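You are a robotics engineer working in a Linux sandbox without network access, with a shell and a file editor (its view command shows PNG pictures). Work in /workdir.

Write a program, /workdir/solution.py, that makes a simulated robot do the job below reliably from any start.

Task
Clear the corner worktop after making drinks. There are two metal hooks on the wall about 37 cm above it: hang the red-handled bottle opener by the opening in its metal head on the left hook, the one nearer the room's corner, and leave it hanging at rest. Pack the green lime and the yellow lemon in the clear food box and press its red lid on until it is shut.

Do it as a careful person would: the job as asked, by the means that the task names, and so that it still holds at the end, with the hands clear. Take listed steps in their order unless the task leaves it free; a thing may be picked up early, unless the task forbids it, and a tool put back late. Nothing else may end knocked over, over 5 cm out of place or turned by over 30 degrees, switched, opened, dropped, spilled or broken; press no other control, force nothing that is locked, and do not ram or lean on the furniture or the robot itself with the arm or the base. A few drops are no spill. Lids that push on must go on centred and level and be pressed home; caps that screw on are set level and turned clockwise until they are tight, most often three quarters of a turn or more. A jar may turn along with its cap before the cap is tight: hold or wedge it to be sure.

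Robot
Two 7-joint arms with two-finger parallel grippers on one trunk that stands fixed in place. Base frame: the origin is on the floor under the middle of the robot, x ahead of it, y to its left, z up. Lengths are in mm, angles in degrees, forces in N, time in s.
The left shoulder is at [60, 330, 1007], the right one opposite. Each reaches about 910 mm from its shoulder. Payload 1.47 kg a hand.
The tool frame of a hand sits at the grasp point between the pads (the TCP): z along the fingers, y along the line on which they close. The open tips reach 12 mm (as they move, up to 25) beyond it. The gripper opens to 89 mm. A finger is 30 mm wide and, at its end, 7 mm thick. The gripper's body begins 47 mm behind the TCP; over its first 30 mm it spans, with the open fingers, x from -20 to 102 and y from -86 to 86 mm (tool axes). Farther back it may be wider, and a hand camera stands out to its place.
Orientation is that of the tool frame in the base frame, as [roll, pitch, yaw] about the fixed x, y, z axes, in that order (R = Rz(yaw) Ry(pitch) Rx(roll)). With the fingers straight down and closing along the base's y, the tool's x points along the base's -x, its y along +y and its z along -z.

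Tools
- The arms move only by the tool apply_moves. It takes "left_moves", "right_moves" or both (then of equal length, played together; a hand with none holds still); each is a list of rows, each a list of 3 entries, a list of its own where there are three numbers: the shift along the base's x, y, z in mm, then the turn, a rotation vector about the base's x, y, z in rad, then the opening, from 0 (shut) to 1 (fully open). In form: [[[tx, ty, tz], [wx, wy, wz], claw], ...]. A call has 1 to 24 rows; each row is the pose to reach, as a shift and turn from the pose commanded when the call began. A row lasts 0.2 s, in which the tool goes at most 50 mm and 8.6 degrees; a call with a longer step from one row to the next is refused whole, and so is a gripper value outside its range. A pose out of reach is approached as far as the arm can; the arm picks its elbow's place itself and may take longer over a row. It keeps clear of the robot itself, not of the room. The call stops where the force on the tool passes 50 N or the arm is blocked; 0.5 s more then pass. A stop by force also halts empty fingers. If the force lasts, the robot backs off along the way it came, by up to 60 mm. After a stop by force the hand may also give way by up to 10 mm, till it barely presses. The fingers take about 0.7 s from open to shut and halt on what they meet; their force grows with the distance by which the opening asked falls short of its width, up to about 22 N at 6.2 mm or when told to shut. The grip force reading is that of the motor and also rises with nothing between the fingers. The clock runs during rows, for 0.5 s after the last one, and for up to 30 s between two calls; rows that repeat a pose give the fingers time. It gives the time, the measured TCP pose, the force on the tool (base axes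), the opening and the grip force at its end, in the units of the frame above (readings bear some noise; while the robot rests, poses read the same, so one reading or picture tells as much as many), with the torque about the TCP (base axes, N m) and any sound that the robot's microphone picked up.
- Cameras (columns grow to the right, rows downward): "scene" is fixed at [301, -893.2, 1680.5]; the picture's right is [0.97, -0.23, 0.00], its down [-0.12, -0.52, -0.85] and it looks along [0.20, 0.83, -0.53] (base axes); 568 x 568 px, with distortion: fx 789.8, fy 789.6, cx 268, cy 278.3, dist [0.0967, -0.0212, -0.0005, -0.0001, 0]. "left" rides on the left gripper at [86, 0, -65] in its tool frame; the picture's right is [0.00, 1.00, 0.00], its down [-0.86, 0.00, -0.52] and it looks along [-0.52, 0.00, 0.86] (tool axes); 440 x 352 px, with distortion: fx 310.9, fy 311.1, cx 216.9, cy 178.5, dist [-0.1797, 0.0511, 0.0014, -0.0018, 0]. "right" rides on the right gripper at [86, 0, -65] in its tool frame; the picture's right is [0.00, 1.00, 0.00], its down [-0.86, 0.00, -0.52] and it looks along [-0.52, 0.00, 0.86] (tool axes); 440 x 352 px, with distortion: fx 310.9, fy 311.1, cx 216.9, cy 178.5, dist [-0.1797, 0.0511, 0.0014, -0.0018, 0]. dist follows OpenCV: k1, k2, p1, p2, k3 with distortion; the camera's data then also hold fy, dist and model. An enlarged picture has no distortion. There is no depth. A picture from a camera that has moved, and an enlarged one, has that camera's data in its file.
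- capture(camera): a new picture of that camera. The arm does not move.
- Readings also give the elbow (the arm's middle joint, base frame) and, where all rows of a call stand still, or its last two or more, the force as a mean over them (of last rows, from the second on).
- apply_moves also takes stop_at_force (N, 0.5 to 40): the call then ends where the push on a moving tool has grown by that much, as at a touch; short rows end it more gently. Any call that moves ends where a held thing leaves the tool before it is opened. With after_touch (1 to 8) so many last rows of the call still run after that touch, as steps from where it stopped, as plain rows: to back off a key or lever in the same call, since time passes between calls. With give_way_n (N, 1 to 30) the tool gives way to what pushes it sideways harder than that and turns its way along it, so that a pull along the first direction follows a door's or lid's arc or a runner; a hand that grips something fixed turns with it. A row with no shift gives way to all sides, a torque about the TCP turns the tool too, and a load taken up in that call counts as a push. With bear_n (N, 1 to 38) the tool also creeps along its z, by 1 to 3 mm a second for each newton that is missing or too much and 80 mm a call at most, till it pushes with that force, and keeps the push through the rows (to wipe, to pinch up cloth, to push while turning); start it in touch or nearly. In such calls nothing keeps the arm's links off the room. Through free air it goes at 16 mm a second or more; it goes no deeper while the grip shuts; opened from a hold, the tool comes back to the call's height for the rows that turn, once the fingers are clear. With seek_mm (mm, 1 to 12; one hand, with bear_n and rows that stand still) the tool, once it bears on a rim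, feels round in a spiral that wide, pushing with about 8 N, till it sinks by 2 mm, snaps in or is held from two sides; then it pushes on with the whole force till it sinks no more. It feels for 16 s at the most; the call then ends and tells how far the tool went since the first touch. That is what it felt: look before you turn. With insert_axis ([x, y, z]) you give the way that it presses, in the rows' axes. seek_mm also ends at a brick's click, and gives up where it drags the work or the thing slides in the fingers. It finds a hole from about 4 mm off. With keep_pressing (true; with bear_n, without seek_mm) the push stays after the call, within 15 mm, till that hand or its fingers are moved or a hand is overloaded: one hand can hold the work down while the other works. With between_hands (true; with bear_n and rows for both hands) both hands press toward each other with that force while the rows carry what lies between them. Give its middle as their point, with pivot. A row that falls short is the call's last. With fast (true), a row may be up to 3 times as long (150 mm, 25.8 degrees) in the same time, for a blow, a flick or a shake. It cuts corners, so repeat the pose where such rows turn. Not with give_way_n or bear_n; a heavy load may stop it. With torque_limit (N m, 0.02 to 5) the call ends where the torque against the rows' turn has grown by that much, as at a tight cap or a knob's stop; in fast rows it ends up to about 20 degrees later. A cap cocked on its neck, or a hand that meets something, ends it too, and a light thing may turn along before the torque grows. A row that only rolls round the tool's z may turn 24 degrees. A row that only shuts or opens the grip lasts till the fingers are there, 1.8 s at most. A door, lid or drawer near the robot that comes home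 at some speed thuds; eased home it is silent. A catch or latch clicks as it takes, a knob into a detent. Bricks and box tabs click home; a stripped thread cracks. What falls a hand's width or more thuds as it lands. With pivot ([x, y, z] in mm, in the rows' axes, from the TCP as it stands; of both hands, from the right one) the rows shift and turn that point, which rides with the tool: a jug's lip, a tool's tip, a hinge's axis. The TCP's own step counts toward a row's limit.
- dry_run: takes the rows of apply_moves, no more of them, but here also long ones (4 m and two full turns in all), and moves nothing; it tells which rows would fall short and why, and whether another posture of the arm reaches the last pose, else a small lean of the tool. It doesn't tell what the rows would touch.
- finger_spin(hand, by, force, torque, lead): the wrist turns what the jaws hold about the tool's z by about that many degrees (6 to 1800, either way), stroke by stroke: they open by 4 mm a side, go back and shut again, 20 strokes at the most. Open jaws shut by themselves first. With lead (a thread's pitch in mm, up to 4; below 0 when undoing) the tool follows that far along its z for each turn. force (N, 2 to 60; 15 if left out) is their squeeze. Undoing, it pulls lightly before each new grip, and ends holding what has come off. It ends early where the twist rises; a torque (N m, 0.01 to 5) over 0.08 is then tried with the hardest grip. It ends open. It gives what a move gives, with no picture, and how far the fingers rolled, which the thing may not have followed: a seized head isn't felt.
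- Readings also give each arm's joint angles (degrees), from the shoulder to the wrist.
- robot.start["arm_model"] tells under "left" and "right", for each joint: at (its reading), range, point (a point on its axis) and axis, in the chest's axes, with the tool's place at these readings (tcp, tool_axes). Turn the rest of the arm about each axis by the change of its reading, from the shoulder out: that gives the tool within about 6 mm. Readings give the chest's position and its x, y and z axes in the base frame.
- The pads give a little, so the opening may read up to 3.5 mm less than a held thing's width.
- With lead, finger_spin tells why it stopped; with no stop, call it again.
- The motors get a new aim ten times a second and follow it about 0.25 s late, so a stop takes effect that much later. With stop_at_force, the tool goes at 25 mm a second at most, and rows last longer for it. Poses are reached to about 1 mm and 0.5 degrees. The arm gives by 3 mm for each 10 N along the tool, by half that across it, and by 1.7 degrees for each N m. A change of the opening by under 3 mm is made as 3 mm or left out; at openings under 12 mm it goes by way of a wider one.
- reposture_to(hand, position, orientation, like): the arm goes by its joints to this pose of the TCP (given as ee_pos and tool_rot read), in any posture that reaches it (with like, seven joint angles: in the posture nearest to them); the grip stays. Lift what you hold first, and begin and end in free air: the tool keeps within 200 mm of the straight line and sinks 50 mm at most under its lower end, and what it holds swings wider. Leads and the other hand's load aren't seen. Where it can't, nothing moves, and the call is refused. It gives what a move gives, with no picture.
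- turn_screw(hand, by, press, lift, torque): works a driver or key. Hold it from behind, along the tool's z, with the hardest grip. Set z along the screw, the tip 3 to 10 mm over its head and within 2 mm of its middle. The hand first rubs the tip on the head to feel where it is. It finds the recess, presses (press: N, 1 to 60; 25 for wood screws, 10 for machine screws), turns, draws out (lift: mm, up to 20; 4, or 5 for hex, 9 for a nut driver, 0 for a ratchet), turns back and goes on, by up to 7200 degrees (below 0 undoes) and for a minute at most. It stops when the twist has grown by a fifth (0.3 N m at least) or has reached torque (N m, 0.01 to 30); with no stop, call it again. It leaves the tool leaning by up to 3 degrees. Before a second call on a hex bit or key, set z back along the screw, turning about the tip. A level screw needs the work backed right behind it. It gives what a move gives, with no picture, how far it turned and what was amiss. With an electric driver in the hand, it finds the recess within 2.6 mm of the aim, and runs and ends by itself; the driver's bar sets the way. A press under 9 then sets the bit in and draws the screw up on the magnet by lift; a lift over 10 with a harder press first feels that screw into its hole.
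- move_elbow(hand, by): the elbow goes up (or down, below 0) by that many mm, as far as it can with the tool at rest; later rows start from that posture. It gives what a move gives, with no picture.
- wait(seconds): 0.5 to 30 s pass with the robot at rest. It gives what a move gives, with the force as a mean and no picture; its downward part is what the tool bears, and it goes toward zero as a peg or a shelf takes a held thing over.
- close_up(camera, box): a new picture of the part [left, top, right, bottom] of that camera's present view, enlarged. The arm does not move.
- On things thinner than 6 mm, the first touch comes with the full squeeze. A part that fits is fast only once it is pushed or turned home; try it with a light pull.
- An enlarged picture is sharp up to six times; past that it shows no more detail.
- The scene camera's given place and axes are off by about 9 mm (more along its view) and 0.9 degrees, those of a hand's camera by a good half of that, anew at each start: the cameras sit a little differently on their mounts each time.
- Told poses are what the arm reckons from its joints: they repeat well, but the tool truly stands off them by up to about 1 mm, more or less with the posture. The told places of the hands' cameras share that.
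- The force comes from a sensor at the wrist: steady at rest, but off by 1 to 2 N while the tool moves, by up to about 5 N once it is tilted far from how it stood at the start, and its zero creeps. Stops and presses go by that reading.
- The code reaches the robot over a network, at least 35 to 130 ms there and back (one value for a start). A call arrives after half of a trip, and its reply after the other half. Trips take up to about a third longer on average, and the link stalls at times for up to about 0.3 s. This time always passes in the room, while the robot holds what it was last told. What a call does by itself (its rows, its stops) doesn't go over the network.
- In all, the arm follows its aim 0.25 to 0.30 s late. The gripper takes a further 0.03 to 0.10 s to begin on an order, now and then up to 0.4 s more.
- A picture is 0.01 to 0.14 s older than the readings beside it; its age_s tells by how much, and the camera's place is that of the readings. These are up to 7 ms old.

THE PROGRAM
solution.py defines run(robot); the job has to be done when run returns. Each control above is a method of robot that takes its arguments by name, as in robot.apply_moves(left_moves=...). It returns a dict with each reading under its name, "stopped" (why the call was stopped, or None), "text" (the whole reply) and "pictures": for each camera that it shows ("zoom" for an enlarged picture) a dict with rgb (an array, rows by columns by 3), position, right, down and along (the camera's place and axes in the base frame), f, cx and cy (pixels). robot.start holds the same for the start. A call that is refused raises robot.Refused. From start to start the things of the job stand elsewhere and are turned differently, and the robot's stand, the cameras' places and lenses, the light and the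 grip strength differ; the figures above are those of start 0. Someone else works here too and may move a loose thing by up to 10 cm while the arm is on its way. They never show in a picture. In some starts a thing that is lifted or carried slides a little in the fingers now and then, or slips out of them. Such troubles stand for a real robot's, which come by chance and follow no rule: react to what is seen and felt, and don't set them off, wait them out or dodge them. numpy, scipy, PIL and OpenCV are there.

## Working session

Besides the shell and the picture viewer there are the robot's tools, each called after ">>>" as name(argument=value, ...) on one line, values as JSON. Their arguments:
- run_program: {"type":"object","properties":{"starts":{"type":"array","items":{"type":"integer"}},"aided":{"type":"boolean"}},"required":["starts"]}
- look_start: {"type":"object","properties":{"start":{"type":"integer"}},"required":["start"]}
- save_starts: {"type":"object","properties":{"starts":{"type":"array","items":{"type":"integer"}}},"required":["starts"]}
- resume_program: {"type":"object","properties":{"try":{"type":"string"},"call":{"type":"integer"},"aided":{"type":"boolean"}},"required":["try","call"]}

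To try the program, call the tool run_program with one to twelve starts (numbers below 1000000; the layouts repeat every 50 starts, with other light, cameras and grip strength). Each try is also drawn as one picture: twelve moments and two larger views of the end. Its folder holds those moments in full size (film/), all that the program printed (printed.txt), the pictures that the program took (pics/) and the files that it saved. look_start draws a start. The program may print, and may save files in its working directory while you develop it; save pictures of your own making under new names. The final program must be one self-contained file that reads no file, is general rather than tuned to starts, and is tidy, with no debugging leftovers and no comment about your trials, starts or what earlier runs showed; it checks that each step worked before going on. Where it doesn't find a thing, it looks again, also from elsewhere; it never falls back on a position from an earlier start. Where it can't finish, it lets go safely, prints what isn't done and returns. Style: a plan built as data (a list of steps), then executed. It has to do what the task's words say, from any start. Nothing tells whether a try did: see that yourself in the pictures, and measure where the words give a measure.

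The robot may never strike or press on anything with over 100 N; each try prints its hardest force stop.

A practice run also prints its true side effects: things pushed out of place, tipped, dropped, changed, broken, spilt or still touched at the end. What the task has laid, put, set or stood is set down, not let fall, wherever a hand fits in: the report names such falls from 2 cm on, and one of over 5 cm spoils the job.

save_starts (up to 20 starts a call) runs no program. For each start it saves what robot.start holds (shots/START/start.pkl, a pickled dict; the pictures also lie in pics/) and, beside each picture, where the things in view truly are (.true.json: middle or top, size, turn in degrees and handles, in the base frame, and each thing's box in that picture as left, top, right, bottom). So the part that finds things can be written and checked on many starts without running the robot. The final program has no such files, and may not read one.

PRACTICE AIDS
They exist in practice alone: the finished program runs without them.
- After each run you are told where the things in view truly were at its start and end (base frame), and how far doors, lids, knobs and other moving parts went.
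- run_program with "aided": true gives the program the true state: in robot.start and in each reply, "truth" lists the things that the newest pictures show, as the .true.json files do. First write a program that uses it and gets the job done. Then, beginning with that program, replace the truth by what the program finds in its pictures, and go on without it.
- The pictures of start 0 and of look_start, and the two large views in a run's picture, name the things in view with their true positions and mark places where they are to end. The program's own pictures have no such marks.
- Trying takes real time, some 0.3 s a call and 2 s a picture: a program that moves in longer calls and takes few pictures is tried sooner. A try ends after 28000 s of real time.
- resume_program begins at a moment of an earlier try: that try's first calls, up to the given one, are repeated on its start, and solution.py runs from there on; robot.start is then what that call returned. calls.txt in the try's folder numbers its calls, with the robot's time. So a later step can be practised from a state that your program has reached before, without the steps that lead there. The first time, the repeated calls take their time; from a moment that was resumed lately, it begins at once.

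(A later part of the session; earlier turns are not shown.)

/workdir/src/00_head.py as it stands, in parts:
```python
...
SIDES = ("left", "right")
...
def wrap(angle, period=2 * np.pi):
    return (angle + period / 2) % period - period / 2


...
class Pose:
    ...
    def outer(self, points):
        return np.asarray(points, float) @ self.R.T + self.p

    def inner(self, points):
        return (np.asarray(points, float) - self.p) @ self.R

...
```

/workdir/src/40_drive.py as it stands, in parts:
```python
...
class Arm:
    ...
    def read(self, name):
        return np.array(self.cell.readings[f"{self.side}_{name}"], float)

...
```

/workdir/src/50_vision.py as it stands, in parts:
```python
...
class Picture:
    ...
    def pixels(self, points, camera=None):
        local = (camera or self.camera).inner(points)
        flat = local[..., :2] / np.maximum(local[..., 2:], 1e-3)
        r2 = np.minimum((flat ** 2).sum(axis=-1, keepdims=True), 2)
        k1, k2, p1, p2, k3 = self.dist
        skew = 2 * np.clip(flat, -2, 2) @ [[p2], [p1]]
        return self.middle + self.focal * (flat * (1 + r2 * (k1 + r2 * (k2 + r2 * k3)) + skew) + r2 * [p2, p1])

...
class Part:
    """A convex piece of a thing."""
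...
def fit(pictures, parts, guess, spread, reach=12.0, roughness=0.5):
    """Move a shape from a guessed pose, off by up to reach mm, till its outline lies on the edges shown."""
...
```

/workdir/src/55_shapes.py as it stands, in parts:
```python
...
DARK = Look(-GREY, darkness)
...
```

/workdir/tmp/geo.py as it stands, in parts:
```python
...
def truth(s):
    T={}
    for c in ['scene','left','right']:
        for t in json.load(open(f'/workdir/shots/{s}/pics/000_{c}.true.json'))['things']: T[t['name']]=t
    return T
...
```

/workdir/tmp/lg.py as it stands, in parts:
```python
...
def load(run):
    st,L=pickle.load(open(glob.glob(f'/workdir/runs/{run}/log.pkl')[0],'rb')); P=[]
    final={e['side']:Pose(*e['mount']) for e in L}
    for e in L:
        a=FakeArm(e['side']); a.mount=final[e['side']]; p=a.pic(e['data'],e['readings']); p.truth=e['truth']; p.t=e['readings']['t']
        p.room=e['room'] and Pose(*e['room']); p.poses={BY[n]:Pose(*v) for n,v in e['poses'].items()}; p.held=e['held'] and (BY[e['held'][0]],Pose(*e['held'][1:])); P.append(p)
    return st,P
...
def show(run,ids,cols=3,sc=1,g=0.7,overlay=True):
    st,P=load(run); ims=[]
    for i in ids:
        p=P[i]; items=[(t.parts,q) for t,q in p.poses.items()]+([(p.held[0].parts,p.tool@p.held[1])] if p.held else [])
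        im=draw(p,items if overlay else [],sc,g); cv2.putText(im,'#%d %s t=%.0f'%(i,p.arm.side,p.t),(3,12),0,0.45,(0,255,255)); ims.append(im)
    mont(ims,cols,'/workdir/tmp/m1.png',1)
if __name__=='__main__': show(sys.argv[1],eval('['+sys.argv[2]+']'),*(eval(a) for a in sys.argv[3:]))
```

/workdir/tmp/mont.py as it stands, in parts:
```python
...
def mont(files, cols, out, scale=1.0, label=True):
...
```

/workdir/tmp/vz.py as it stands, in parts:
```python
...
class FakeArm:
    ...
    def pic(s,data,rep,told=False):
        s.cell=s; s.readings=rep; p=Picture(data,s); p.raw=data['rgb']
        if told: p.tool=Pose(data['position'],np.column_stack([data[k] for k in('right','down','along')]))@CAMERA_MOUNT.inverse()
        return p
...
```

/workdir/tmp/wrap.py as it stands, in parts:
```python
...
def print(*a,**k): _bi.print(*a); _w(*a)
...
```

```bash
cd /workdir/tmp; export OMP_NUM_THREADS=1; sed -n 1,75p ../src/50_vision.py; grep -n -B2 -A22 "UPSTAND" ../src/55_shapes.py ../src/60_find.py | head -70
```

```text
# ---------------------------------------------------------------- pictures and outline fitting

FAINT_EDGE = 8.0
MOUNT_SPREAD = np.array([4, 4, 7, 0.006, 0.006, 0.006])


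class Picture:
    """A picture of a hand's camera, with the pose and the opening of the hand that took it."""

    def __init__(self, data, arm):
        self.arm, self.tool, self.opening = arm, arm.pose, arm.read("width")
        self.rgb = cv2.GaussianBlur(np.float32(data["rgb"]), (0, 0), 0.7)
        self.focal = np.array([data["f"], data.get("fy", data["f"])])
        self.middle = np.array([data["cx"], data["cy"]])
        self.dist = np.array(data.get("dist", np.zeros(5)), float)
        self.hidden = np.zeros(self.rgb.shape[:2], np.uint8)
        self.hide(finger_parts(self.opening) + knuckle_parts(self.opening), self.tool)

    @property
    def camera(self):
        return self.tool @ self.arm.mount

    def hide(self, parts, pose, margin=4):
        """Mark the place of something that stands in front."""
        for part in parts:
            uv = np.int32(np.clip(self.pixels(self.outline(pose.outer(part.cloud))[0]), -FAR, FAR))
            if len(uv) > 2:
                cv2.fillPoly(self.hidden, [uv], 1)
                cv2.polylines(self.hidden, [uv], True, 1, 2 * margin + 1)

    def pixels(self, points, camera=None):
        local = (camera or self.camera).inner(points)
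        flat = local[..., :2] / np.maximum(local[..., 2:], 1e-3)
        r2 = np.minimum((flat ** 2).sum(axis=-1, keepdims=True), 2)
        k1, k2, p1, p2, k3 = self.dist
        skew = 2 * np.clip(flat, -2, 2) @ [[p2], [p1]]
        return self.middle + self.focal * (flat * (1 + r2 * (k1 + r2 * (k2 + r2 * k3)) + skew) + r2 * [p2, p1])

    def scale(self, point):
        """Pixels for each mm at a point."""
        return self.focal[0] / max(np.linalg.norm(point - self.camera.p), 60)

    def shows(self, uv, border=2, hidden_too=False):
        high = np.array(self.hidden.shape[::-1]) - 1
        inside = ((uv >= border) & (uv <= high - border)).all(axis=-1)
        u, v = np.moveaxis(np.clip(uv, 0, high).astype(int), -1, 0)
        return inside & (hidden_too | (self.hidden[v, u] == 0))

    def colours(self, uv):
        uv = np.float32(np.clip(uv, -FAR, FAR))
        return cv2.remap(self.rgb, uv, None, cv2.INTER_LINEAR, borderMode=cv2.BORDER_REPLICATE)

    def outline(self, cloud, spacing=4.0):
        """Points along the outline of a convex cloud, and the outline's direction at each."""
        local = self.camera.inner(cloud)
        ahead = local[:, 2] > 20 + 0.3 * np.linalg.norm(local[:, :2], axis=1)
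        if ahead.sum() < 3:
            return np.zeros((2, 0, 3))
        cloud, depth = cloud[ahead], local[ahead, 2]
        flat = self.focal * local[ahead, :2] / depth[:, None]
        a = cv2.convexHull(np.float32(flat), returnPoints=False).ravel()
        b = np.roll(a, -1)
        way = np.append(0, np.cumsum(np.linalg.norm(flat[b] - flat[a], axis=1)))
        count = min(int(way[-1] / spacing) + 8, 600)
        place = np.interp(np.arange(count) * way[-1] / count, way, np.arange(len(way)))
        k = place.astype(int)
        near, far = (1 - place + k) / depth[a[k]], (place - k) / depth[b[k]]
        side = cloud[b[k]] - cloud[a[k]]
        return cloud[a[k]] + side * (far / (near + far))[:, None], unit(side)

    def edges(self, points, directions, part, reach, hidden_too):
        """Look across an outline for the place where the part's colour ends.

../src/60_find.py-50-    """Fit the dark worktop's outline: the tops of the upstands and the front edge."""
../src/60_find.py-51-    back, side = np.linspace(-750, 0, 26), np.linspace(-WORKTOP_DEPTH, BACK_WALL, 20)
../src/60_find.py:52:    cloud = ([(BACK_WALL, y, UPSTAND_HEIGHT) for y in back] + [(x, 0, UPSTAND_HEIGHT) for x in side]
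../src/60_find.py-53-             + [(-WORKTOP_DEPTH, y, 0) for y in back])
../src/60_find.py-54-    return fit(pictures, [Part(np.array(cloud), DARK)], guess, (30, 30, 0, 0, 0, 0.05), reach, 2.0)
../src/60_find.py-55-
../src/60_find.py-56-
../src/60_find.py-57-def find_room(pictures):
../src/60_find.py-58-    """Find the corner as two straight edges, square to each other, from the dark worktop to the light walls."""
../src/60_find.py-59-    places, slopes = [], []
../src/60_find.py-60-    for picture in pictures:
../src/60_find.py:61:        plane = Pose((WORKTOP_HEIGHT + UPSTAND_HEIGHT) * Z)
../src/60_find.py-62-        grid, colours, seen = plane_view(picture, plane, ((0, -900), (1400, 900)), 5.0)
../src/60_find.py-63-        slope = np.stack(np.gradient(cv2.GaussianBlur(-darkness(colours), (0, 0), 1.0)), axis=-1)
../src/60_find.py-64-        steep = ndimage.binary_erosion(seen, iterations=4) & (np.linalg.norm(slope, axis=-1) > 0.15)
../src/60_find.py-65-        places.append(grid[steep][:, :2])
../src/60_find.py-66-        slopes.append(slope[steep])
../src/60_find.py-67-    places, slopes = np.vstack(places), np.vstack(slopes)
../src/60_find.py-68-
../src/60_find.py-69-    def wall(angle, nearest, farthest):
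../src/60_find.py-70-        normal = heading(angle)[:2]
../src/60_find.py-71-        weights = (slopes @ normal) * (unit(slopes) @ normal > 0.95)
../src/60_find.py-72-        votes, bins = np.histogram(places @ normal, np.arange(nearest, farthest, 5.0), weights=weights)
../src/60_find.py-73-        votes = ndimage.gaussian_filter1d(votes, 1.5)
../src/60_find.py-74-        return votes.max(), bins[votes.argmax()] + 2.5
../src/60_find.py-75-
../src/60_find.py-76-    found = []
../src/60_find.py-77-    for yaw in np.radians(np.arange(-75, 76)):
../src/60_find.py-78-        (back, x), (side, y) = wall(yaw, WORKTOP_DEPTH + 100, 1300), wall(yaw + np.pi / 2, 100, 1100)
../src/60_find.py-79-        found.append((back * side, yaw, about(2, yaw) @ [x - BACK_WALL, y, WORKTOP_HEIGHT]))
../src/60_find.py-80-    _, yaw, corner = max(found, key=lambda entry: entry[0])
../src/60_find.py-81-    return fit_room(pictures, level(corner, yaw), 25)
../src/60_find.py-82-
../src/60_find.py-83-
```

```bash
cd /workdir/tmp; export OMP_NUM_THREADS=1; python - <<'E'
import sys; sys.argv=['x']
exec(open('/workdir/tmp/lg.py').read().split("if __name__")[0])
st,P=load('053_start243'); ims=[]
room=P[13].room
for i in (12,13,15,16,18,27):
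    p=P[i]; im=np.uint8(255*(np.clip(p.rgb,0,255)/255)**0.5)
    c=p.pixels(room.outer([[-525,-10,35]]))[0]; S=4
    x0,y0=int(np.clip(c[0]-55,0,330)),int(np.clip(c[1]-50,0,252))
    im=cv2.resize(im[y0:y0+100,x0:x0+110],None,fx=S,fy=S,interpolation=cv2.INTER_CUBIC)
    def line(a,b,col):
        uv=(p.pixels(room.outer(np.linspace(a,b,30)))-[x0,y0]+0.5)*S
        for u in uv: cv2.circle(im,(int(u[0]),int(u[1])),1,col,-1)
    line((-538,-16,40),(-440,-16,40),(255,0,0)); line((-538,0,40),(-440,0,40),(0,255,0)); line((-538,-16,0),(-440,-16,0),(0,160,255))
    line((-538,-16,0),(-538,-16,40),(255,255,0)); line((-538,0,40),(-538,-16,40),(255,255,0))
    cv2.putText(im,'#%d'%i,(3,12),0,0.45,(0,255,255)); ims.append(im)
mont(ims,3,'/workdir/tmp/m1.png',1)
E
```

```text
(no output)
```

View /workdir/tmp/m1.png

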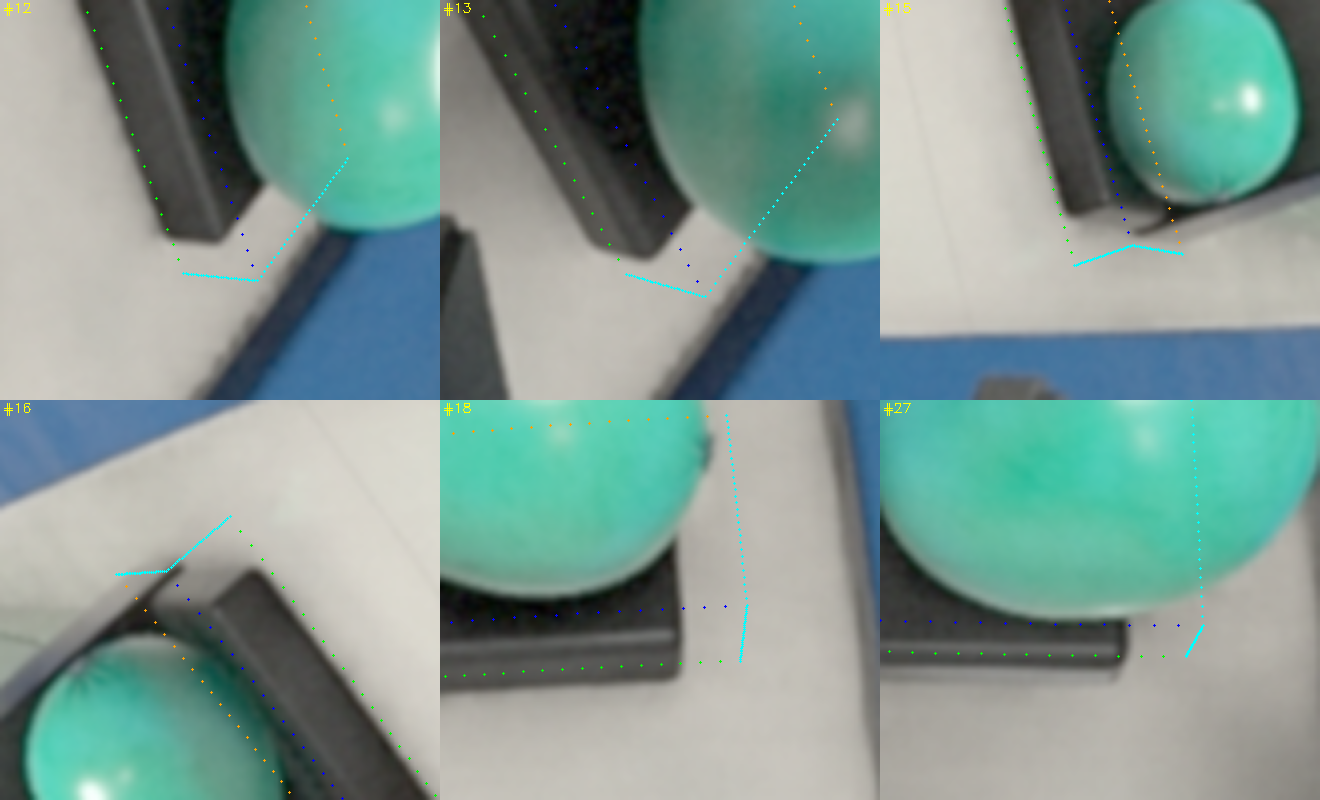

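```bash
cd /workdir/tmp; export OMP_NUM_THREADS=1; python - <<'E'
import sys; sys.argv=['x']
exec(open('/workdir/tmp/lg.py').read().split("if __name__")[0])
from scipy.optimize import least_squares
st,P=load('053_start243'); room=P[13].room
def org(i):
    c=P[i].pixels(room.outer([[-525,-10,35]]))[0]
    return np.array([int(np.clip(c[0]-55,0,330)),int(np.clip(c[1]-50,0,252))])
for name,obs in dict(front={12:(218,240),13:(208,258),15:(225,205),16:(220,197),18:(237,235)},back={12:(163,235),13:(152,243),15:(185,215),16:(260,170),18:(237,277)}).items():
    f=lambda x: np.concatenate([P[i].pixels(room.outer([x]))[0]-(np.array(u)/4-0.5+org(i)) for i,u in obs.items()])
    r=least_squares(f,[-530,-10,40]); print(name,r.x,r.fun)
E
```

```text
front [-527.3  -12.3   42.7] [-0.4  0.1  0.3 -0.5 -0.5  1.   0.1  1.5  0.9  0.3]
back [-526.6   -2.2   43.8] [ 0.5  0.4  0.3  0.2 -0.1  1.   1.1  0.4 -0.5 -0.3]
```

```bash
cd /workdir/tmp; export OMP_NUM_THREADS=1; python - <<'E'
import sys; sys.argv=['x']
exec(open('/workdir/tmp/lg.py').read().split("if __name__")[0])
out=[]
for r in sorted(glob.glob('/workdir/runs/04[89]*_start*')+glob.glob('/workdir/runs/05[23]*_start*')):
    st,L=pickle.load(open(r+'/log.pkl','rb')); room=Pose(*L[-1]['room'])
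    for e in L:
        t=e['truth'].get('light switch')
        if t: out.append(room.inner(np.array(t['centre'],float))); break
out=np.array(out); print(len(out),np.percentile(out,[0,10,50,90,100],axis=0))
E
cat ev8.py | head -40; cat wrap.py | wc -l; grep -n "class FakeArm" -A25 vz.py | head -50
```

```text
29 [[-425.9  -18.1  436. ]
 [-424.3  -15.6  436. ]
 [-421.6  -13.   436. ]
 [-419.9   -9.4  436. ]
 [-415.3   -8.3  436. ]]
from lg import *
n=0
for r in sorted(sum((glob.glob('/workdir/runs/'+p) for p in sys.argv[1:]),[])):
    try: st,L=pickle.load(open(r+'/log.pkl','rb')); txt=open(r+'/dev.txt').read()
    except Exception: continue
    n+=1; last={t['name']:(0,np.array(t['centre'])) for t in st.get('truth') or [] if 'centre' in t}; held=set()
    for e in L:
        if e['held']: held.add(e['held'][0])
        for k,t in e['truth'].items():
            if 'centre' not in t or k not in BY: continue
            c=np.array(t['centre']); tt=e['readings']['t']
            if k in last and k not in held and np.linalg.norm(c-last[k][1])>15 and 'DRAG '+k not in txt and k+' slipped' not in txt: print(r.split('/')[-1],k,'t %.0f..%.0f'%(last[k][0],tt),c-last[k][1])
            last[k]=(tt,c)
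print(n)
121
9:class FakeArm:
10-    def __init__(s,side): s.side=side; s.mount=CAMERA_MOUNT
11-    read=Arm.read; pose=Arm.pose
12-    def pic(s,data,rep,told=False):
13-        s.cell=s; s.readings=rep; p=Picture(data,s); p.raw=data['rgb']
14-        if told: p.tool=Pose(data['position'],np.column_stack([data[k] for k in('right','down','along')]))@CAMERA_MOUNT.inverse()
15-        return p
16-def loadrun(run,told=False):
17-    st,LOG=pickle.load(open(glob.glob(f'/workdir/runs/{run}*/log.pkl')[0],'rb')); A={x:FakeArm(x) for x in SIDES}; P={}
18-    for tag,d,rep,tr in LOG:
19-        x=min(SIDES,key=lambda x:abs(np.linalg.norm(d['position']-rep[x+'_ee_pos'])-108)); P[tag]=A[x].pic(d,rep,told); P[tag].truth={t['name']:t for t in tr or []}
20-    return A,P
21-def draw(p,items,sc=2,g=0.7,reach=None,crop=None):
22-    im=cv2.resize(np.ascontiguousarray(p.raw[...,::-1]),None,fx=sc,fy=sc,interpolation=cv2.INTER_CUBIC); im=(255*(im/255.)**g).astype(np.uint8); pts=[]
23-    for parts,pose in items:
24-        for part in parts:
25-            uv=p.pixels(p.outline(pose.outer(part.cloud),3)[0]); pts.append(uv)
26-            for u in uv: cv2.circle(im,tuple((((u+.5)*sc-.5)*16).astype(int).tolist()),12,(0,255,0),-1,cv2.LINE_AA,4)
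27-    if crop and pts:
28-        m=(np.vstack(pts).min(0)+np.vstack(pts).max(0))/2*sc; im=cv2.getRectSubPix(im,crop,tuple(m.tolist()))
29-    return im
30-def bundle(obs,x0,spread,reaches=(10,6,4,3,2,2)):
31-    """obs(x) -> list of (picture,parts,pose,mount,hidden_too); free shape fit by distance to outline."""
32-    x=np.zeros(len(x0)); x0=np.array(x0,float)
33-    for reach in reaches:
34-        E=[]
```

```bash
cd /workdir/tmp; export OMP_NUM_THREADS=1; sed -n 75,196p ../src/50_vision.py; sed -n 1,49p ../src/60_find.py; grep -n "def trueroom" -A8 vz.py
```

```text
        Gives the points that are in view, their outward normals, the edges found and how far each is trusted.
        """
        uv = self.pixels(points)
        seen = self.shows(uv, 3, hidden_too)
        points, uv = points[seen], uv[seen]
        if not len(uv):
            return points, uv, uv, np.zeros(0)
        normals = unit(self.pixels(points + 0.1 * directions[seen]) - uv)[:, ::-1] * [1, -1]
        steps = np.arange(-np.ceil(reach) - 3, np.ceil(reach) + 3.1, 0.5)
        probes = uv[:, None] + steps[:, None] * normals[:, None]
        colours = self.colours(probes)
        profile, tint = colours @ part.look.mix, part.look.tint(colours)
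        if part.look.mirrors:
            profile, tint = np.abs(profile - profile[:, -1:]), np.abs(tint - tint[:, -1:])
        fall = (profile[:, 3:-7] + profile[:, 4:-6] - profile[:, 6:-4] - profile[:, 7:-3]) / 2
        steps = steps[6:-6]
        peaks = (fall[:, 1:-1] >= fall[:, :-2]) & (fall[:, 1:-1] > fall[:, 2:])
        peaks &= self.shows(probes[:, 6:-6], 1, hidden_too)
        trust = peaks * ramp(np.maximum(tint[:, :-12], tint[:, 3:-9]) - tint[:, 12:], 0.05, 0.25)
        k = (trust * np.sqrt(np.maximum(fall[:, 1:-1], 0)) / (1 + (steps / reach) ** 2)).argmax(axis=1)
        rows = np.arange(len(k))
        before, strength, after = fall[rows, k], fall[rows, k + 1], fall[rows, k + 2]
        shift = steps[k] + 0.25 * np.clip((after - before) / np.maximum(2 * strength - before - after, 1e-6), -1, 1)
        usual = max(np.percentile(strength, 70), FAINT_EDGE)
        return points, normals, uv + shift[:, None] * normals, trust[rows, k] * ramp(strength / usual, 0.15, 0.45)


@dataclass
class Look:
    """A colour: a linear mix of red, green and blue to place its edges, and a tint that is high only inside it."""
    mix: np.ndarray
    tint: Callable
    mirrors: bool = False   # whether it may as well look darker as lighter than its background


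@dataclass
class Part:
    """A convex piece of a thing."""
    cloud: np.ndarray
    look: Look


class Edges:
    """The edges that a picture shows along the outline of a shape at a given pose."""

    def __init__(self, picture, parts, pose, reach, hidden_too=False):
        self.picture, found, self.length = picture, [], 0
        outlines = [picture.outline(np.maximum(pose.outer(part.cloud), (-np.inf, -np.inf, WORKTOP_HEIGHT)))
                    for part in parts]
        contours = [np.float32(picture.pixels(points)) for points, _ in outlines]
        for part, (points, directions), own in zip(parts, outlines, contours):
            free = np.ones(len(points), bool)
            for contour in contours:
                if contour is not own and len(contour):
                    free &= np.array([cv2.pointPolygonTest(contour, uv, True) < -0.5 for uv in own.tolist()], bool)
            self.length += free.sum()
            found.append(picture.edges(points[free], directions[free], part, reach, hidden_too))
        points, self.normals, self.edges, self.weights = (np.concatenate(column) for column in zip(*found))
        self.points = pose.inner(points)

    def keep(self, which):
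        self.points, self.normals, self.edges, self.weights = (
            column[which] for column in (self.points, self.normals, self.edges, self.weights))

    def misses(self, pose, camera=None):
        return ((self.picture.pixels(pose.outer(self.points), camera) - self.edges) * self.normals).sum(axis=1)


def nudged(pose, change):
    """The pose after a shift and a turn vector, both in its own axes."""
    return pose @ Pose(change[:3], turn(change[3:]))


def settle(misses, weights, change, spread, scale):
    """Improve the change of some parameters, each with its expected spread, till the misses are least."""
    steps = np.diag(np.asarray(spread, float))[np.nonzero(spread)]
    for _ in range(2):
        r = misses(change)
        J = np.column_stack([(misses(change + 1e-3 * step) - r) / 1e-3 for step in steps])
        so_far, move = steps @ change / (steps ** 2).sum(axis=1), np.zeros(len(steps))
        for _ in range(4):
            JW = J.T * weights / (1 + ((r + J @ move) / scale) ** 2) ** 2
            move = -np.linalg.solve(JW @ J + np.eye(len(steps)), JW @ r + so_far)
        change = change + move @ steps
    return change


def support(misses, weights, tolerance):
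    return float(np.mean(weights / (1 + (misses / tolerance) ** 4)))


@dataclass
class Fit:
    pose: Pose
    support: float = 0.0    # the share of the outline in view that lies on an edge
    seen: float = 0.0       # the share of the outline that is in view

    @property
    def merit(self):
        return self.support * min(self.seen / 0.6, 1) ** 0.5


def fit(pictures, parts, guess, spread, reach=12.0, roughness=0.5):
    """Move a shape from a guessed pose, off by up to reach mm, till its outline lies on the edges shown."""
    change = np.zeros(6)
    scales = np.array([picture.scale(guess.p) for picture in pictures])
    for within in np.geomspace(reach, 1.5 * roughness, 5):
        reaches = np.clip(within * scales, 2, 50)
        edges = [Edges(picture, parts, nudged(guess, change), r) for picture, r in zip(pictures, reaches)]
        weights, counts = np.concatenate([e.weights for e in edges]), [len(e.weights) for e in edges]
        if weights.sum() < 5:
            return Fit(guess)

        def misses(c):
            pose = nudged(guess, c)
            return np.concatenate([e.misses(pose) for e in edges])

        tolerance = np.repeat(1 + roughness * scales, counts)
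        change = settle(misses, weights / tolerance ** 2, change, spread, 0.7 * np.repeat(reaches, counts))
    return Fit(nudged(guess, change), support(misses(change), weights, tolerance),
               max(len(e.weights) / max(e.length, 1) for e in edges))


# ---------------------------------------------------------------- finding things

SURE = 0.55             # the merit of a fit that is believed
MAP_STEP = 3.0
WORKTOP_AREA = ((-WORKTOP_DEPTH - 40, -900), (0, 0))
HOOK_AREA = ((60, 330), (660, 520))
# How far a guessed pose may be off, along and about the thing's own axes.
LOOSE = (15, 15, 8, 0.2, 0.2, 0.3)
ON_WALL = (20, 20, 8, 0, 0, 0)


def measure_mount(picture):
    """Where the camera sits on the hand, told by the outline of the fingers before a light wall."""
    def tip_edges(change, reach):
        picture.arm.mount = nudged(CAMERA_MOUNT, change)
        found = Edges(picture, finger_parts(picture.opening), picture.tool, reach, hidden_too=True)
        found.keep(found.points[:, 2] > tip_reach(picture.opening) - 22)
        return found

    def camera(change):
        return picture.tool @ nudged(CAMERA_MOUNT, change)

    def contrast(change):
        uv = picture.pixels(picture.tool.outer(edges.points), camera(change))
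        inside, outside = picture.colours(np.array([uv - 4 * edges.normals, uv + 4 * edges.normals])) @ GREY
        return np.mean((outside - inside) / (outside + inside + 10))

    def misses(change):
        return edges.misses(picture.tool, camera(change))

    edges = tip_edges(np.zeros(6), 2)
    best = max(np.mgrid[-16:17:2, -16:17:2, -28:29:4, :1, :1, :1].reshape(6, -1).T.astype(float), key=contrast)
    for reach in (6, 4, 2, 2):
        edges = tip_edges(best, reach)
        best = settle(misses, edges.weights, best, MOUNT_SPREAD, 0.6 * reach)
    return Fit(nudged(CAMERA_MOUNT, best), support(misses(best), edges.weights, 1.5), 1)


def plane_view(picture, plane, area, step):
    """The picture drawn onto a part of a plane: the points in the plane's frame, their colours, which are seen."""
    (x0, y0), (x1, y1) = area
    grid = np.mgrid[x0:x1:step, y0:y1:step, :1].transpose(1, 2, 3, 0)[:, :, 0]
    uv = picture.pixels(plane.outer(grid))
    return grid, picture.colours(uv), picture.shows(uv)


def fit_room(pictures, guess, reach):
5:def trueroom(s):
6-    if s%50==39:
7-        R=about(2,np.radians(-45)); return Pose(np.array([856.5,-491,800])+R@np.array([877-853,452-158,0]),R)
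8-    return Pose(np.array([877,452,800.])+geo.offset(s%50))
9-class FakeArm:
10-    def __init__(s,side): s.side=side; s.mount=CAMERA_MOUNT
11-    read=Arm.read; pose=Arm.pose
12-    def pic(s,data,rep,told=False):
13-        s.cell=s; s.readings=rep; p=Picture(data,s); p.raw=data['rgb']
```

```bash
cd /workdir/tmp; export OMP_NUM_THREADS=1; cat > ev9.py <<'E'
from lg import *
from multiprocessing import Pool
def cloud(h,d,bw,ext):
    back, side = np.linspace(-750, 0, 26), np.linspace(-d, bw, 20)
    return np.array([(bw, y, h) for y in back] + [(x, 0, h) for x in side] + [(-d, y, 0) for y in back])
VARS=eval(sys.argv[1])
def job(run):
    st,P=load(run)
    sw=next((p.truth['light switch']['centre'] for p in P if 'light switch' in p.truth),None)
    if sw is None: return None
    pics=[]
    for side in SIDES:
        a=next(p.arm for p in P if p.arm.side==side); pics.append(a.pic(st['pictures'][side],st))
    pics+=[p for p in P[:4]][1::2]
    final=P[-1].room; out=[]
    for h,d in VARS:
        f=fit(pics,[Part(cloud(h,d,-5,0),DARK)],P[3].room,(30,30,0,0,0,0.05),25,2.0)
        r=f.pose; out.append([*r.inner(np.array(sw,float))[:2],np.degrees(wrap(r.yaw,np.pi/4)),r.inner(final.p)[0],f.support])
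    return run,out
runs=[r.split('/')[-1] for p in ('04[89]*','05[23]*') for r in sorted(glob.glob('/workdir/runs/'+p))]
R=[r for r in Pool(2).map(job,runs) if r]; a=np.array([r[1] for r in R])
np.set_printoptions(precision=2)
for k,v in enumerate(VARS): print(v,'mean',a[:,k].mean(0),'sd',a[:,k].std(0),'range y',np.ptp(a[:,k,1]).round(1))
E
python ev9.py "[(40,538),(44,538),(48,538),(44,530),(44,525),(48,530),(40,530)]"
```

```text
(40, 538) mean [-424.81  -12.87   -0.06   -3.15    0.68] sd [3.62 2.33 0.31 3.7  0.08] range y 9.7
(44, 538) mean [-421.35   -9.23    0.09    0.34    0.71] sd [2.62 1.98 0.21 3.53 0.09] range y 8.2
(48, 538) mean [-419.13   -5.35    0.12    2.56    0.61] sd [4.06 2.35 0.31 4.57 0.1 ] range y 10.6
(44, 530) mean [-419.78   -9.5     0.01    1.88    0.68] sd [3.5  2.05 0.25 4.   0.09] range y 7.7
(44, 525) mean [-419.13   -9.63   -0.15    2.5     0.64] sd [3.38 1.97 0.22 3.54 0.09] range y 7.8
(48, 530) mean [-416.23   -5.6    -0.04    5.43    0.69] sd [3.58 2.39 0.33 4.06 0.09] range y 10.8
(40, 530) mean [-423.5   -13.2    -0.18   -1.88    0.63] sd [4.13 2.3  0.3  4.11 0.09] range y 9.8
```

```bash
cd /workdir/tmp; export OMP_NUM_THREADS=1; cp -r ../src ../old/src_j; cat ed.py; grep -n "furniture_distance\|FURNITURE\|UPSTAND_HEIGHT\|CLUTTER\b" ../src/*.py | cut -c1-170; sed -n 1,32p ../src/10_arm.py; cat ../src/40_drive.py
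```

```text
def sub(f,a,b,n=1):
    import glob
    f=glob.glob('/workdir/src/%s*'%f)[0] if f[0].isdigit() else '/workdir/'+f
    s=open(f).read(); assert a in s,(f,a); open(f,'w').write(s.replace(a,b,n))
def between(f,a,b,new):
    import glob
    f=glob.glob('/workdir/src/%s*'%f)[0] if f[0].isdigit() else '/workdir/'+f
    s=open(f).read(); i=s.index(a); j=s.index(b,i) if b else len(s); open(f,'w').write(s[:i]+new+s[j:])
../src/20_room.py:7:UPSTAND_HEIGHT = 40.0
../src/20_room.py:10:FURNITURE = [
../src/20_room.py:14:    ((-16, -FAR, 0), (FAR, FAR, UPSTAND_HEIGHT)),           # upstands
../src/20_room.py:15:    ((-WORKTOP_DEPTH, -16, 0), (FAR, FAR, UPSTAND_HEIGHT)),
../src/20_room.py:25:CLUTTER = ((-WORKTOP_DEPTH - 30, -FAR, 0), (FAR, FAR, CLUTTER_HEIGHT))  # where loose things may stand unseen
../src/20_room.py:32:def furniture_distance(points):
../src/20_room.py:36:    return np.minimum.reduce([hood] + [box_distance(points, *box) for box in FURNITURE])
../src/30_plan.py:31:        return np.minimum.reduce([furniture_distance(local), box_distance(local, *CLUTTER)]
../src/60_find.py:52:    cloud = ([(BACK_WALL, y, UPSTAND_HEIGHT) for y in back] + [(x, 0, UPSTAND_HEIGHT) for x in side]
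../src/60_find.py:61:        plane = Pose((WORKTOP_HEIGHT + UPSTAND_HEIGHT) * Z)
../src/65_cell.py:79:        walls = furniture_distance(self.room.inner(points) + 6 * Z) - radii

# ---------------------------------------------------------------- the robot's body

# Balls that cover the links of the straight right arm, from its shoulder: (joint they ride on, balls).
LINK_BALLS = [
    (0, chain((0, 0, -200), (0, 0, 0), 54, 4)),
    (1, chain((0, 72, 0), (0, 72, 70), 55, 2)),
    (1, chain((0, 45, 115), (0, 0, 160), 50, 2)),
    (2, chain((10, 0, 215), (52, 0, 293), 52, 3)),
    (3, chain((52, -80, 293), (-20, -80, 390), 55, 4)),
    (3, chain((-25, -35, 400), (-25, 0, 410), 46, 2)),
    (3, chain((-25, 0, 450), (-25, 0, 490), 46, 2)),
    (4, chain((-25, -35, 530), (-25, -68, 575), 42, 2)),
    (4, chain((-25, -66, 610), (-25, -62, 638), 46, 2)),
    (5, chain((-25, 0, 635), (-101, 0, 625), 46, 3)),
    (5, chain((-101, 0, 665), (-101, 0, 735), 43, 3)),
]
# The gripper's body, the box on its back and the camera on its stalk, in the tool frame.
PALM_BALLS = np.vstack([
    chain((0, -24, -110), (0, 24, -110), 36, 3),
    chain((0, -32, -70), (0, 32, -70), 25, 4),
    chain((-50, 0, -125), (-50, 0, -95), 26, 2),
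    chain((50, 0, -125), (70, 0, -92), 12, 3),
    [(88, 0, -68, 24)],
])
FINGER_END = 7.0        # a finger's thickness at its tip,
FINGER_TAPER = 0.25     # and how it grows from there
FULL_OPENING = 88.8
FINGERS_DOWN = axes(-Z, X)
CAMERA_MOUNT = Pose(np.array([86.0, 0, -65]), axes([-0.518, 0, 0.855], Y))




# ---------------------------------------------------------------- moving the arms

HOP = np.radians([28, 28, 28, 28, 35, 35, 50])     # how far the joints go in one call
NO_LOAD = np.zeros((0, 4))
DETOUR = 1.5            # what a way by the joints costs more than a straight one


class Arm:
    """One arm with its hand: readings, planned joint moves and straight tool moves."""

    def __init__(self, cell, side):
        self.cell, self.side = cell, side
        self.kin = Kinematics(cell.robot.start, side)
        self.mount = CAMERA_MOUNT
        self.rest = self.q
        self.shunned = []           # postures that the arm would not take
        self.aim = self.width       # the opening last asked for
        self.held = None            # the thing in the hand,
        self.in_hand = None         # and its pose in the tool frame

    def read(self, name):
        return np.array(self.cell.readings[f"{self.side}_{name}"], float)

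    @property
    def pose(self):
        return Pose(self.read("ee_pos"), Rotation.from_euler("xyz", self.read("tool_rot"), degrees=True).as_matrix())

    @property
    def q(self):
        return np.radians(self.read("joint angles"))

    @property
    def width(self):
        return float(self.read("width"))

    @property
    def resting(self):
        return np.abs(self.q - self.rest).max() < 0.2

    @property
    def other(self):
        return self.cell.arms[SIDES[self.side == "left"]]

    def balls(self, q):
        centres, radii = self.kin.body(q[None], hand_balls(self.width))
        return np.column_stack([centres[0], radii])

    def space(self, care=1.0):
        return Space(self, self.width, moved(self.in_hand, self.held.balls) if self.held else NO_LOAD, care)

    def can_follow(self, poses):
        """Whether the arm, as it stands now, gets through the poses in straight lines."""
        return self.space(0.5).follow(self.q[None], [self.pose] + poses, self.q)[1][0] < np.inf

    def call(self, name, **arguments):
        """Call the robot and see that the load is still there. Gives the reason if the call was stopped."""
        stopped = self.cell.call(name, **arguments)["stopped"]
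        if self.held and (self.width < self.held.width / 2 or "left the tool" in (stopped or "")):
            thing, self.held = self.held, None
            self.cell.lose(thing, self.pose @ self.in_hand)
            self.cell.slips += 1
            raise Setback(f"the {thing.name} slipped out of the hand")
        return stopped

    def rows(self, poses, **options):
        claw, here = float(np.clip(self.aim / FULL_OPENING, 0, 1)), self.pose
        moves = [[(pose.p - here.p).round(2).tolist(), turn_vector(pose.R @ here.R.T).round(5).tolist(), claw]
                 for pose in poses]
        return self.call("apply_moves", **{f"{self.side}_moves": moves}, **options)

    def grip(self, opening):
        self.aim = opening
        self.rows([self.pose] * 3)

    def glide(self, goal, step=32.0, force=None):
        """Go straight to the goal, by that many mm a row. With a force, a touch ends it; tells if one did."""
        options = {"stop_at_force": force} if force else {}
        while True:
            before, poses = self.pose, self.pose.steps(goal, step, 0.12 if step > 20 else 0.08)
            stopped = self.rows(poses[:24], **options)
            if stopped and "as was asked" not in stopped:
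                raise Setback(f"the {self.side} hand was stopped: {stopped}")
            if stopped or len(poses) <= 24 and np.all(np.less(self.pose.gap(goal), (5, 0.1))):
                return bool(stopped)
            if np.all(np.less(self.pose.gap(before), (3, 0.05))):
                raise Setback(f"the {self.side} hand does not reach that far")

    def feel(self, goal, force, step=3.0):
        """Go slowly toward the goal till a touch lasts. Tells how many mm were left to go."""
        for _ in range(5):
            before = self.pose
            if not self.glide(goal, step, force) or before.gap(self.pose)[0] < 1:
                break
        return self.pose.gap(goal)[0]

    def retreat(self, poses, step=12.0):
        """Back out through the poses, with or without the load."""
        try:
            for pose in poses:
                self.glide(pose, step)
        except Setback:
            self.glide(poses[-1], step)
            raise

    def alike(self, a, b, within):
        """Whether two postures put the arm in the same place, within that many mm."""
        return np.linalg.norm(self.balls(a)[9:, :3] - self.balls(b)[9:, :3], axis=1).max() < within

    def glides_to(self, q):
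        """Whether a straight move is free and leads about to this posture."""
        goal, space = self.kin.pose(q), self.space(0.5)
        end = space.follow(self.q[None], [self.pose, goal], self.q)[0][0]
        return self.alike(end, q, 30) and space.straight_cost(self.q, [goal]) < np.inf

    def hop(self, q):
        """Go to a posture nearby. Tells whether the arm took that posture."""
        goal = self.kin.pose(q)
        if q[5] < BENT_BACK and self.glides_to(q):
            self.glide(goal)
            return self.alike(self.q, q, 45)
        rest = about(2, -goal.yaw) @ goal.R
        angles = np.degrees([np.arctan2(-rest[1, 2], rest[1, 1]), np.arctan2(-rest[2, 0], rest[0, 0]), goal.yaw])
        try:
            stopped = self.call("reposture_to", hand=self.side, position=goal.p.tolist(),
                                orientation=angles.tolist(), like=np.degrees(q).tolist())
        except self.cell.robot.Refused:
            return False
        if stopped:
            raise Setback(f"the {self.side} arm was stopped on its way: {stopped}")
        return self.alike(self.q, q, 35)

    def travel(self, goal):
        """Go to a posture by a planned way through free air. Tells whether the arm got there."""
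        for _ in range(4):
            path = self.space().route(self.q, goal, self.cell.rng)
            if path is None:
                return False
            stops = []
            for a, b in zip(path, path[1:]):
                stops += list(np.linspace(a, b, int((np.abs(b - a) / HOP).max()) + 2)[1:])
            missed = next((q for q in stops if not self.hop(q)), None)
            if missed is None:
                return True
            if np.linalg.norm(missed - self.q) > 0.25:
                self.shunned.append(missed)
            if np.linalg.norm(missed - goal) < 0.25:
                return False
        return False

    def withdraw(self):
        if not self.resting and not self.travel(self.rest):
            raise Setback(f"the {self.side} arm finds no way back to its rest")

    def move(self, ways):
        """Go to the start of the best of some ways, given as (cost, poses), straight if that is free.

        Gives that way's poses, which the arm can then follow in straight lines.
        """
        self.other.withdraw()
        for _ in range(4):
            space = self.space()
            cheap = sorted(ways, key=lambda way: way[0])[:8]
            cost, poses = min(((cost + space.straight_cost(self.q, poses), poses) for cost, poses in cheap),
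                              key=lambda way: way[0], default=(np.inf, None))
            _, round_about, posture = space.best_way(ways, self.q, cost - DETOUR * (2 if self.held else 1))
            if round_about:
                if self.travel(posture):
                    if self.can_follow(round_about):
                        return round_about
                    self.shunned.append(posture)
            elif cost < np.inf:
                for pose in self.pose.steps(poses[0], 300, 1.3):
                    if space.straight_cost(self.q, poses) == np.inf:
                        break
                    self.glide(pose)
                else:
                    return poses
        raise Setback(f"the {self.side} arm finds no free way")
```

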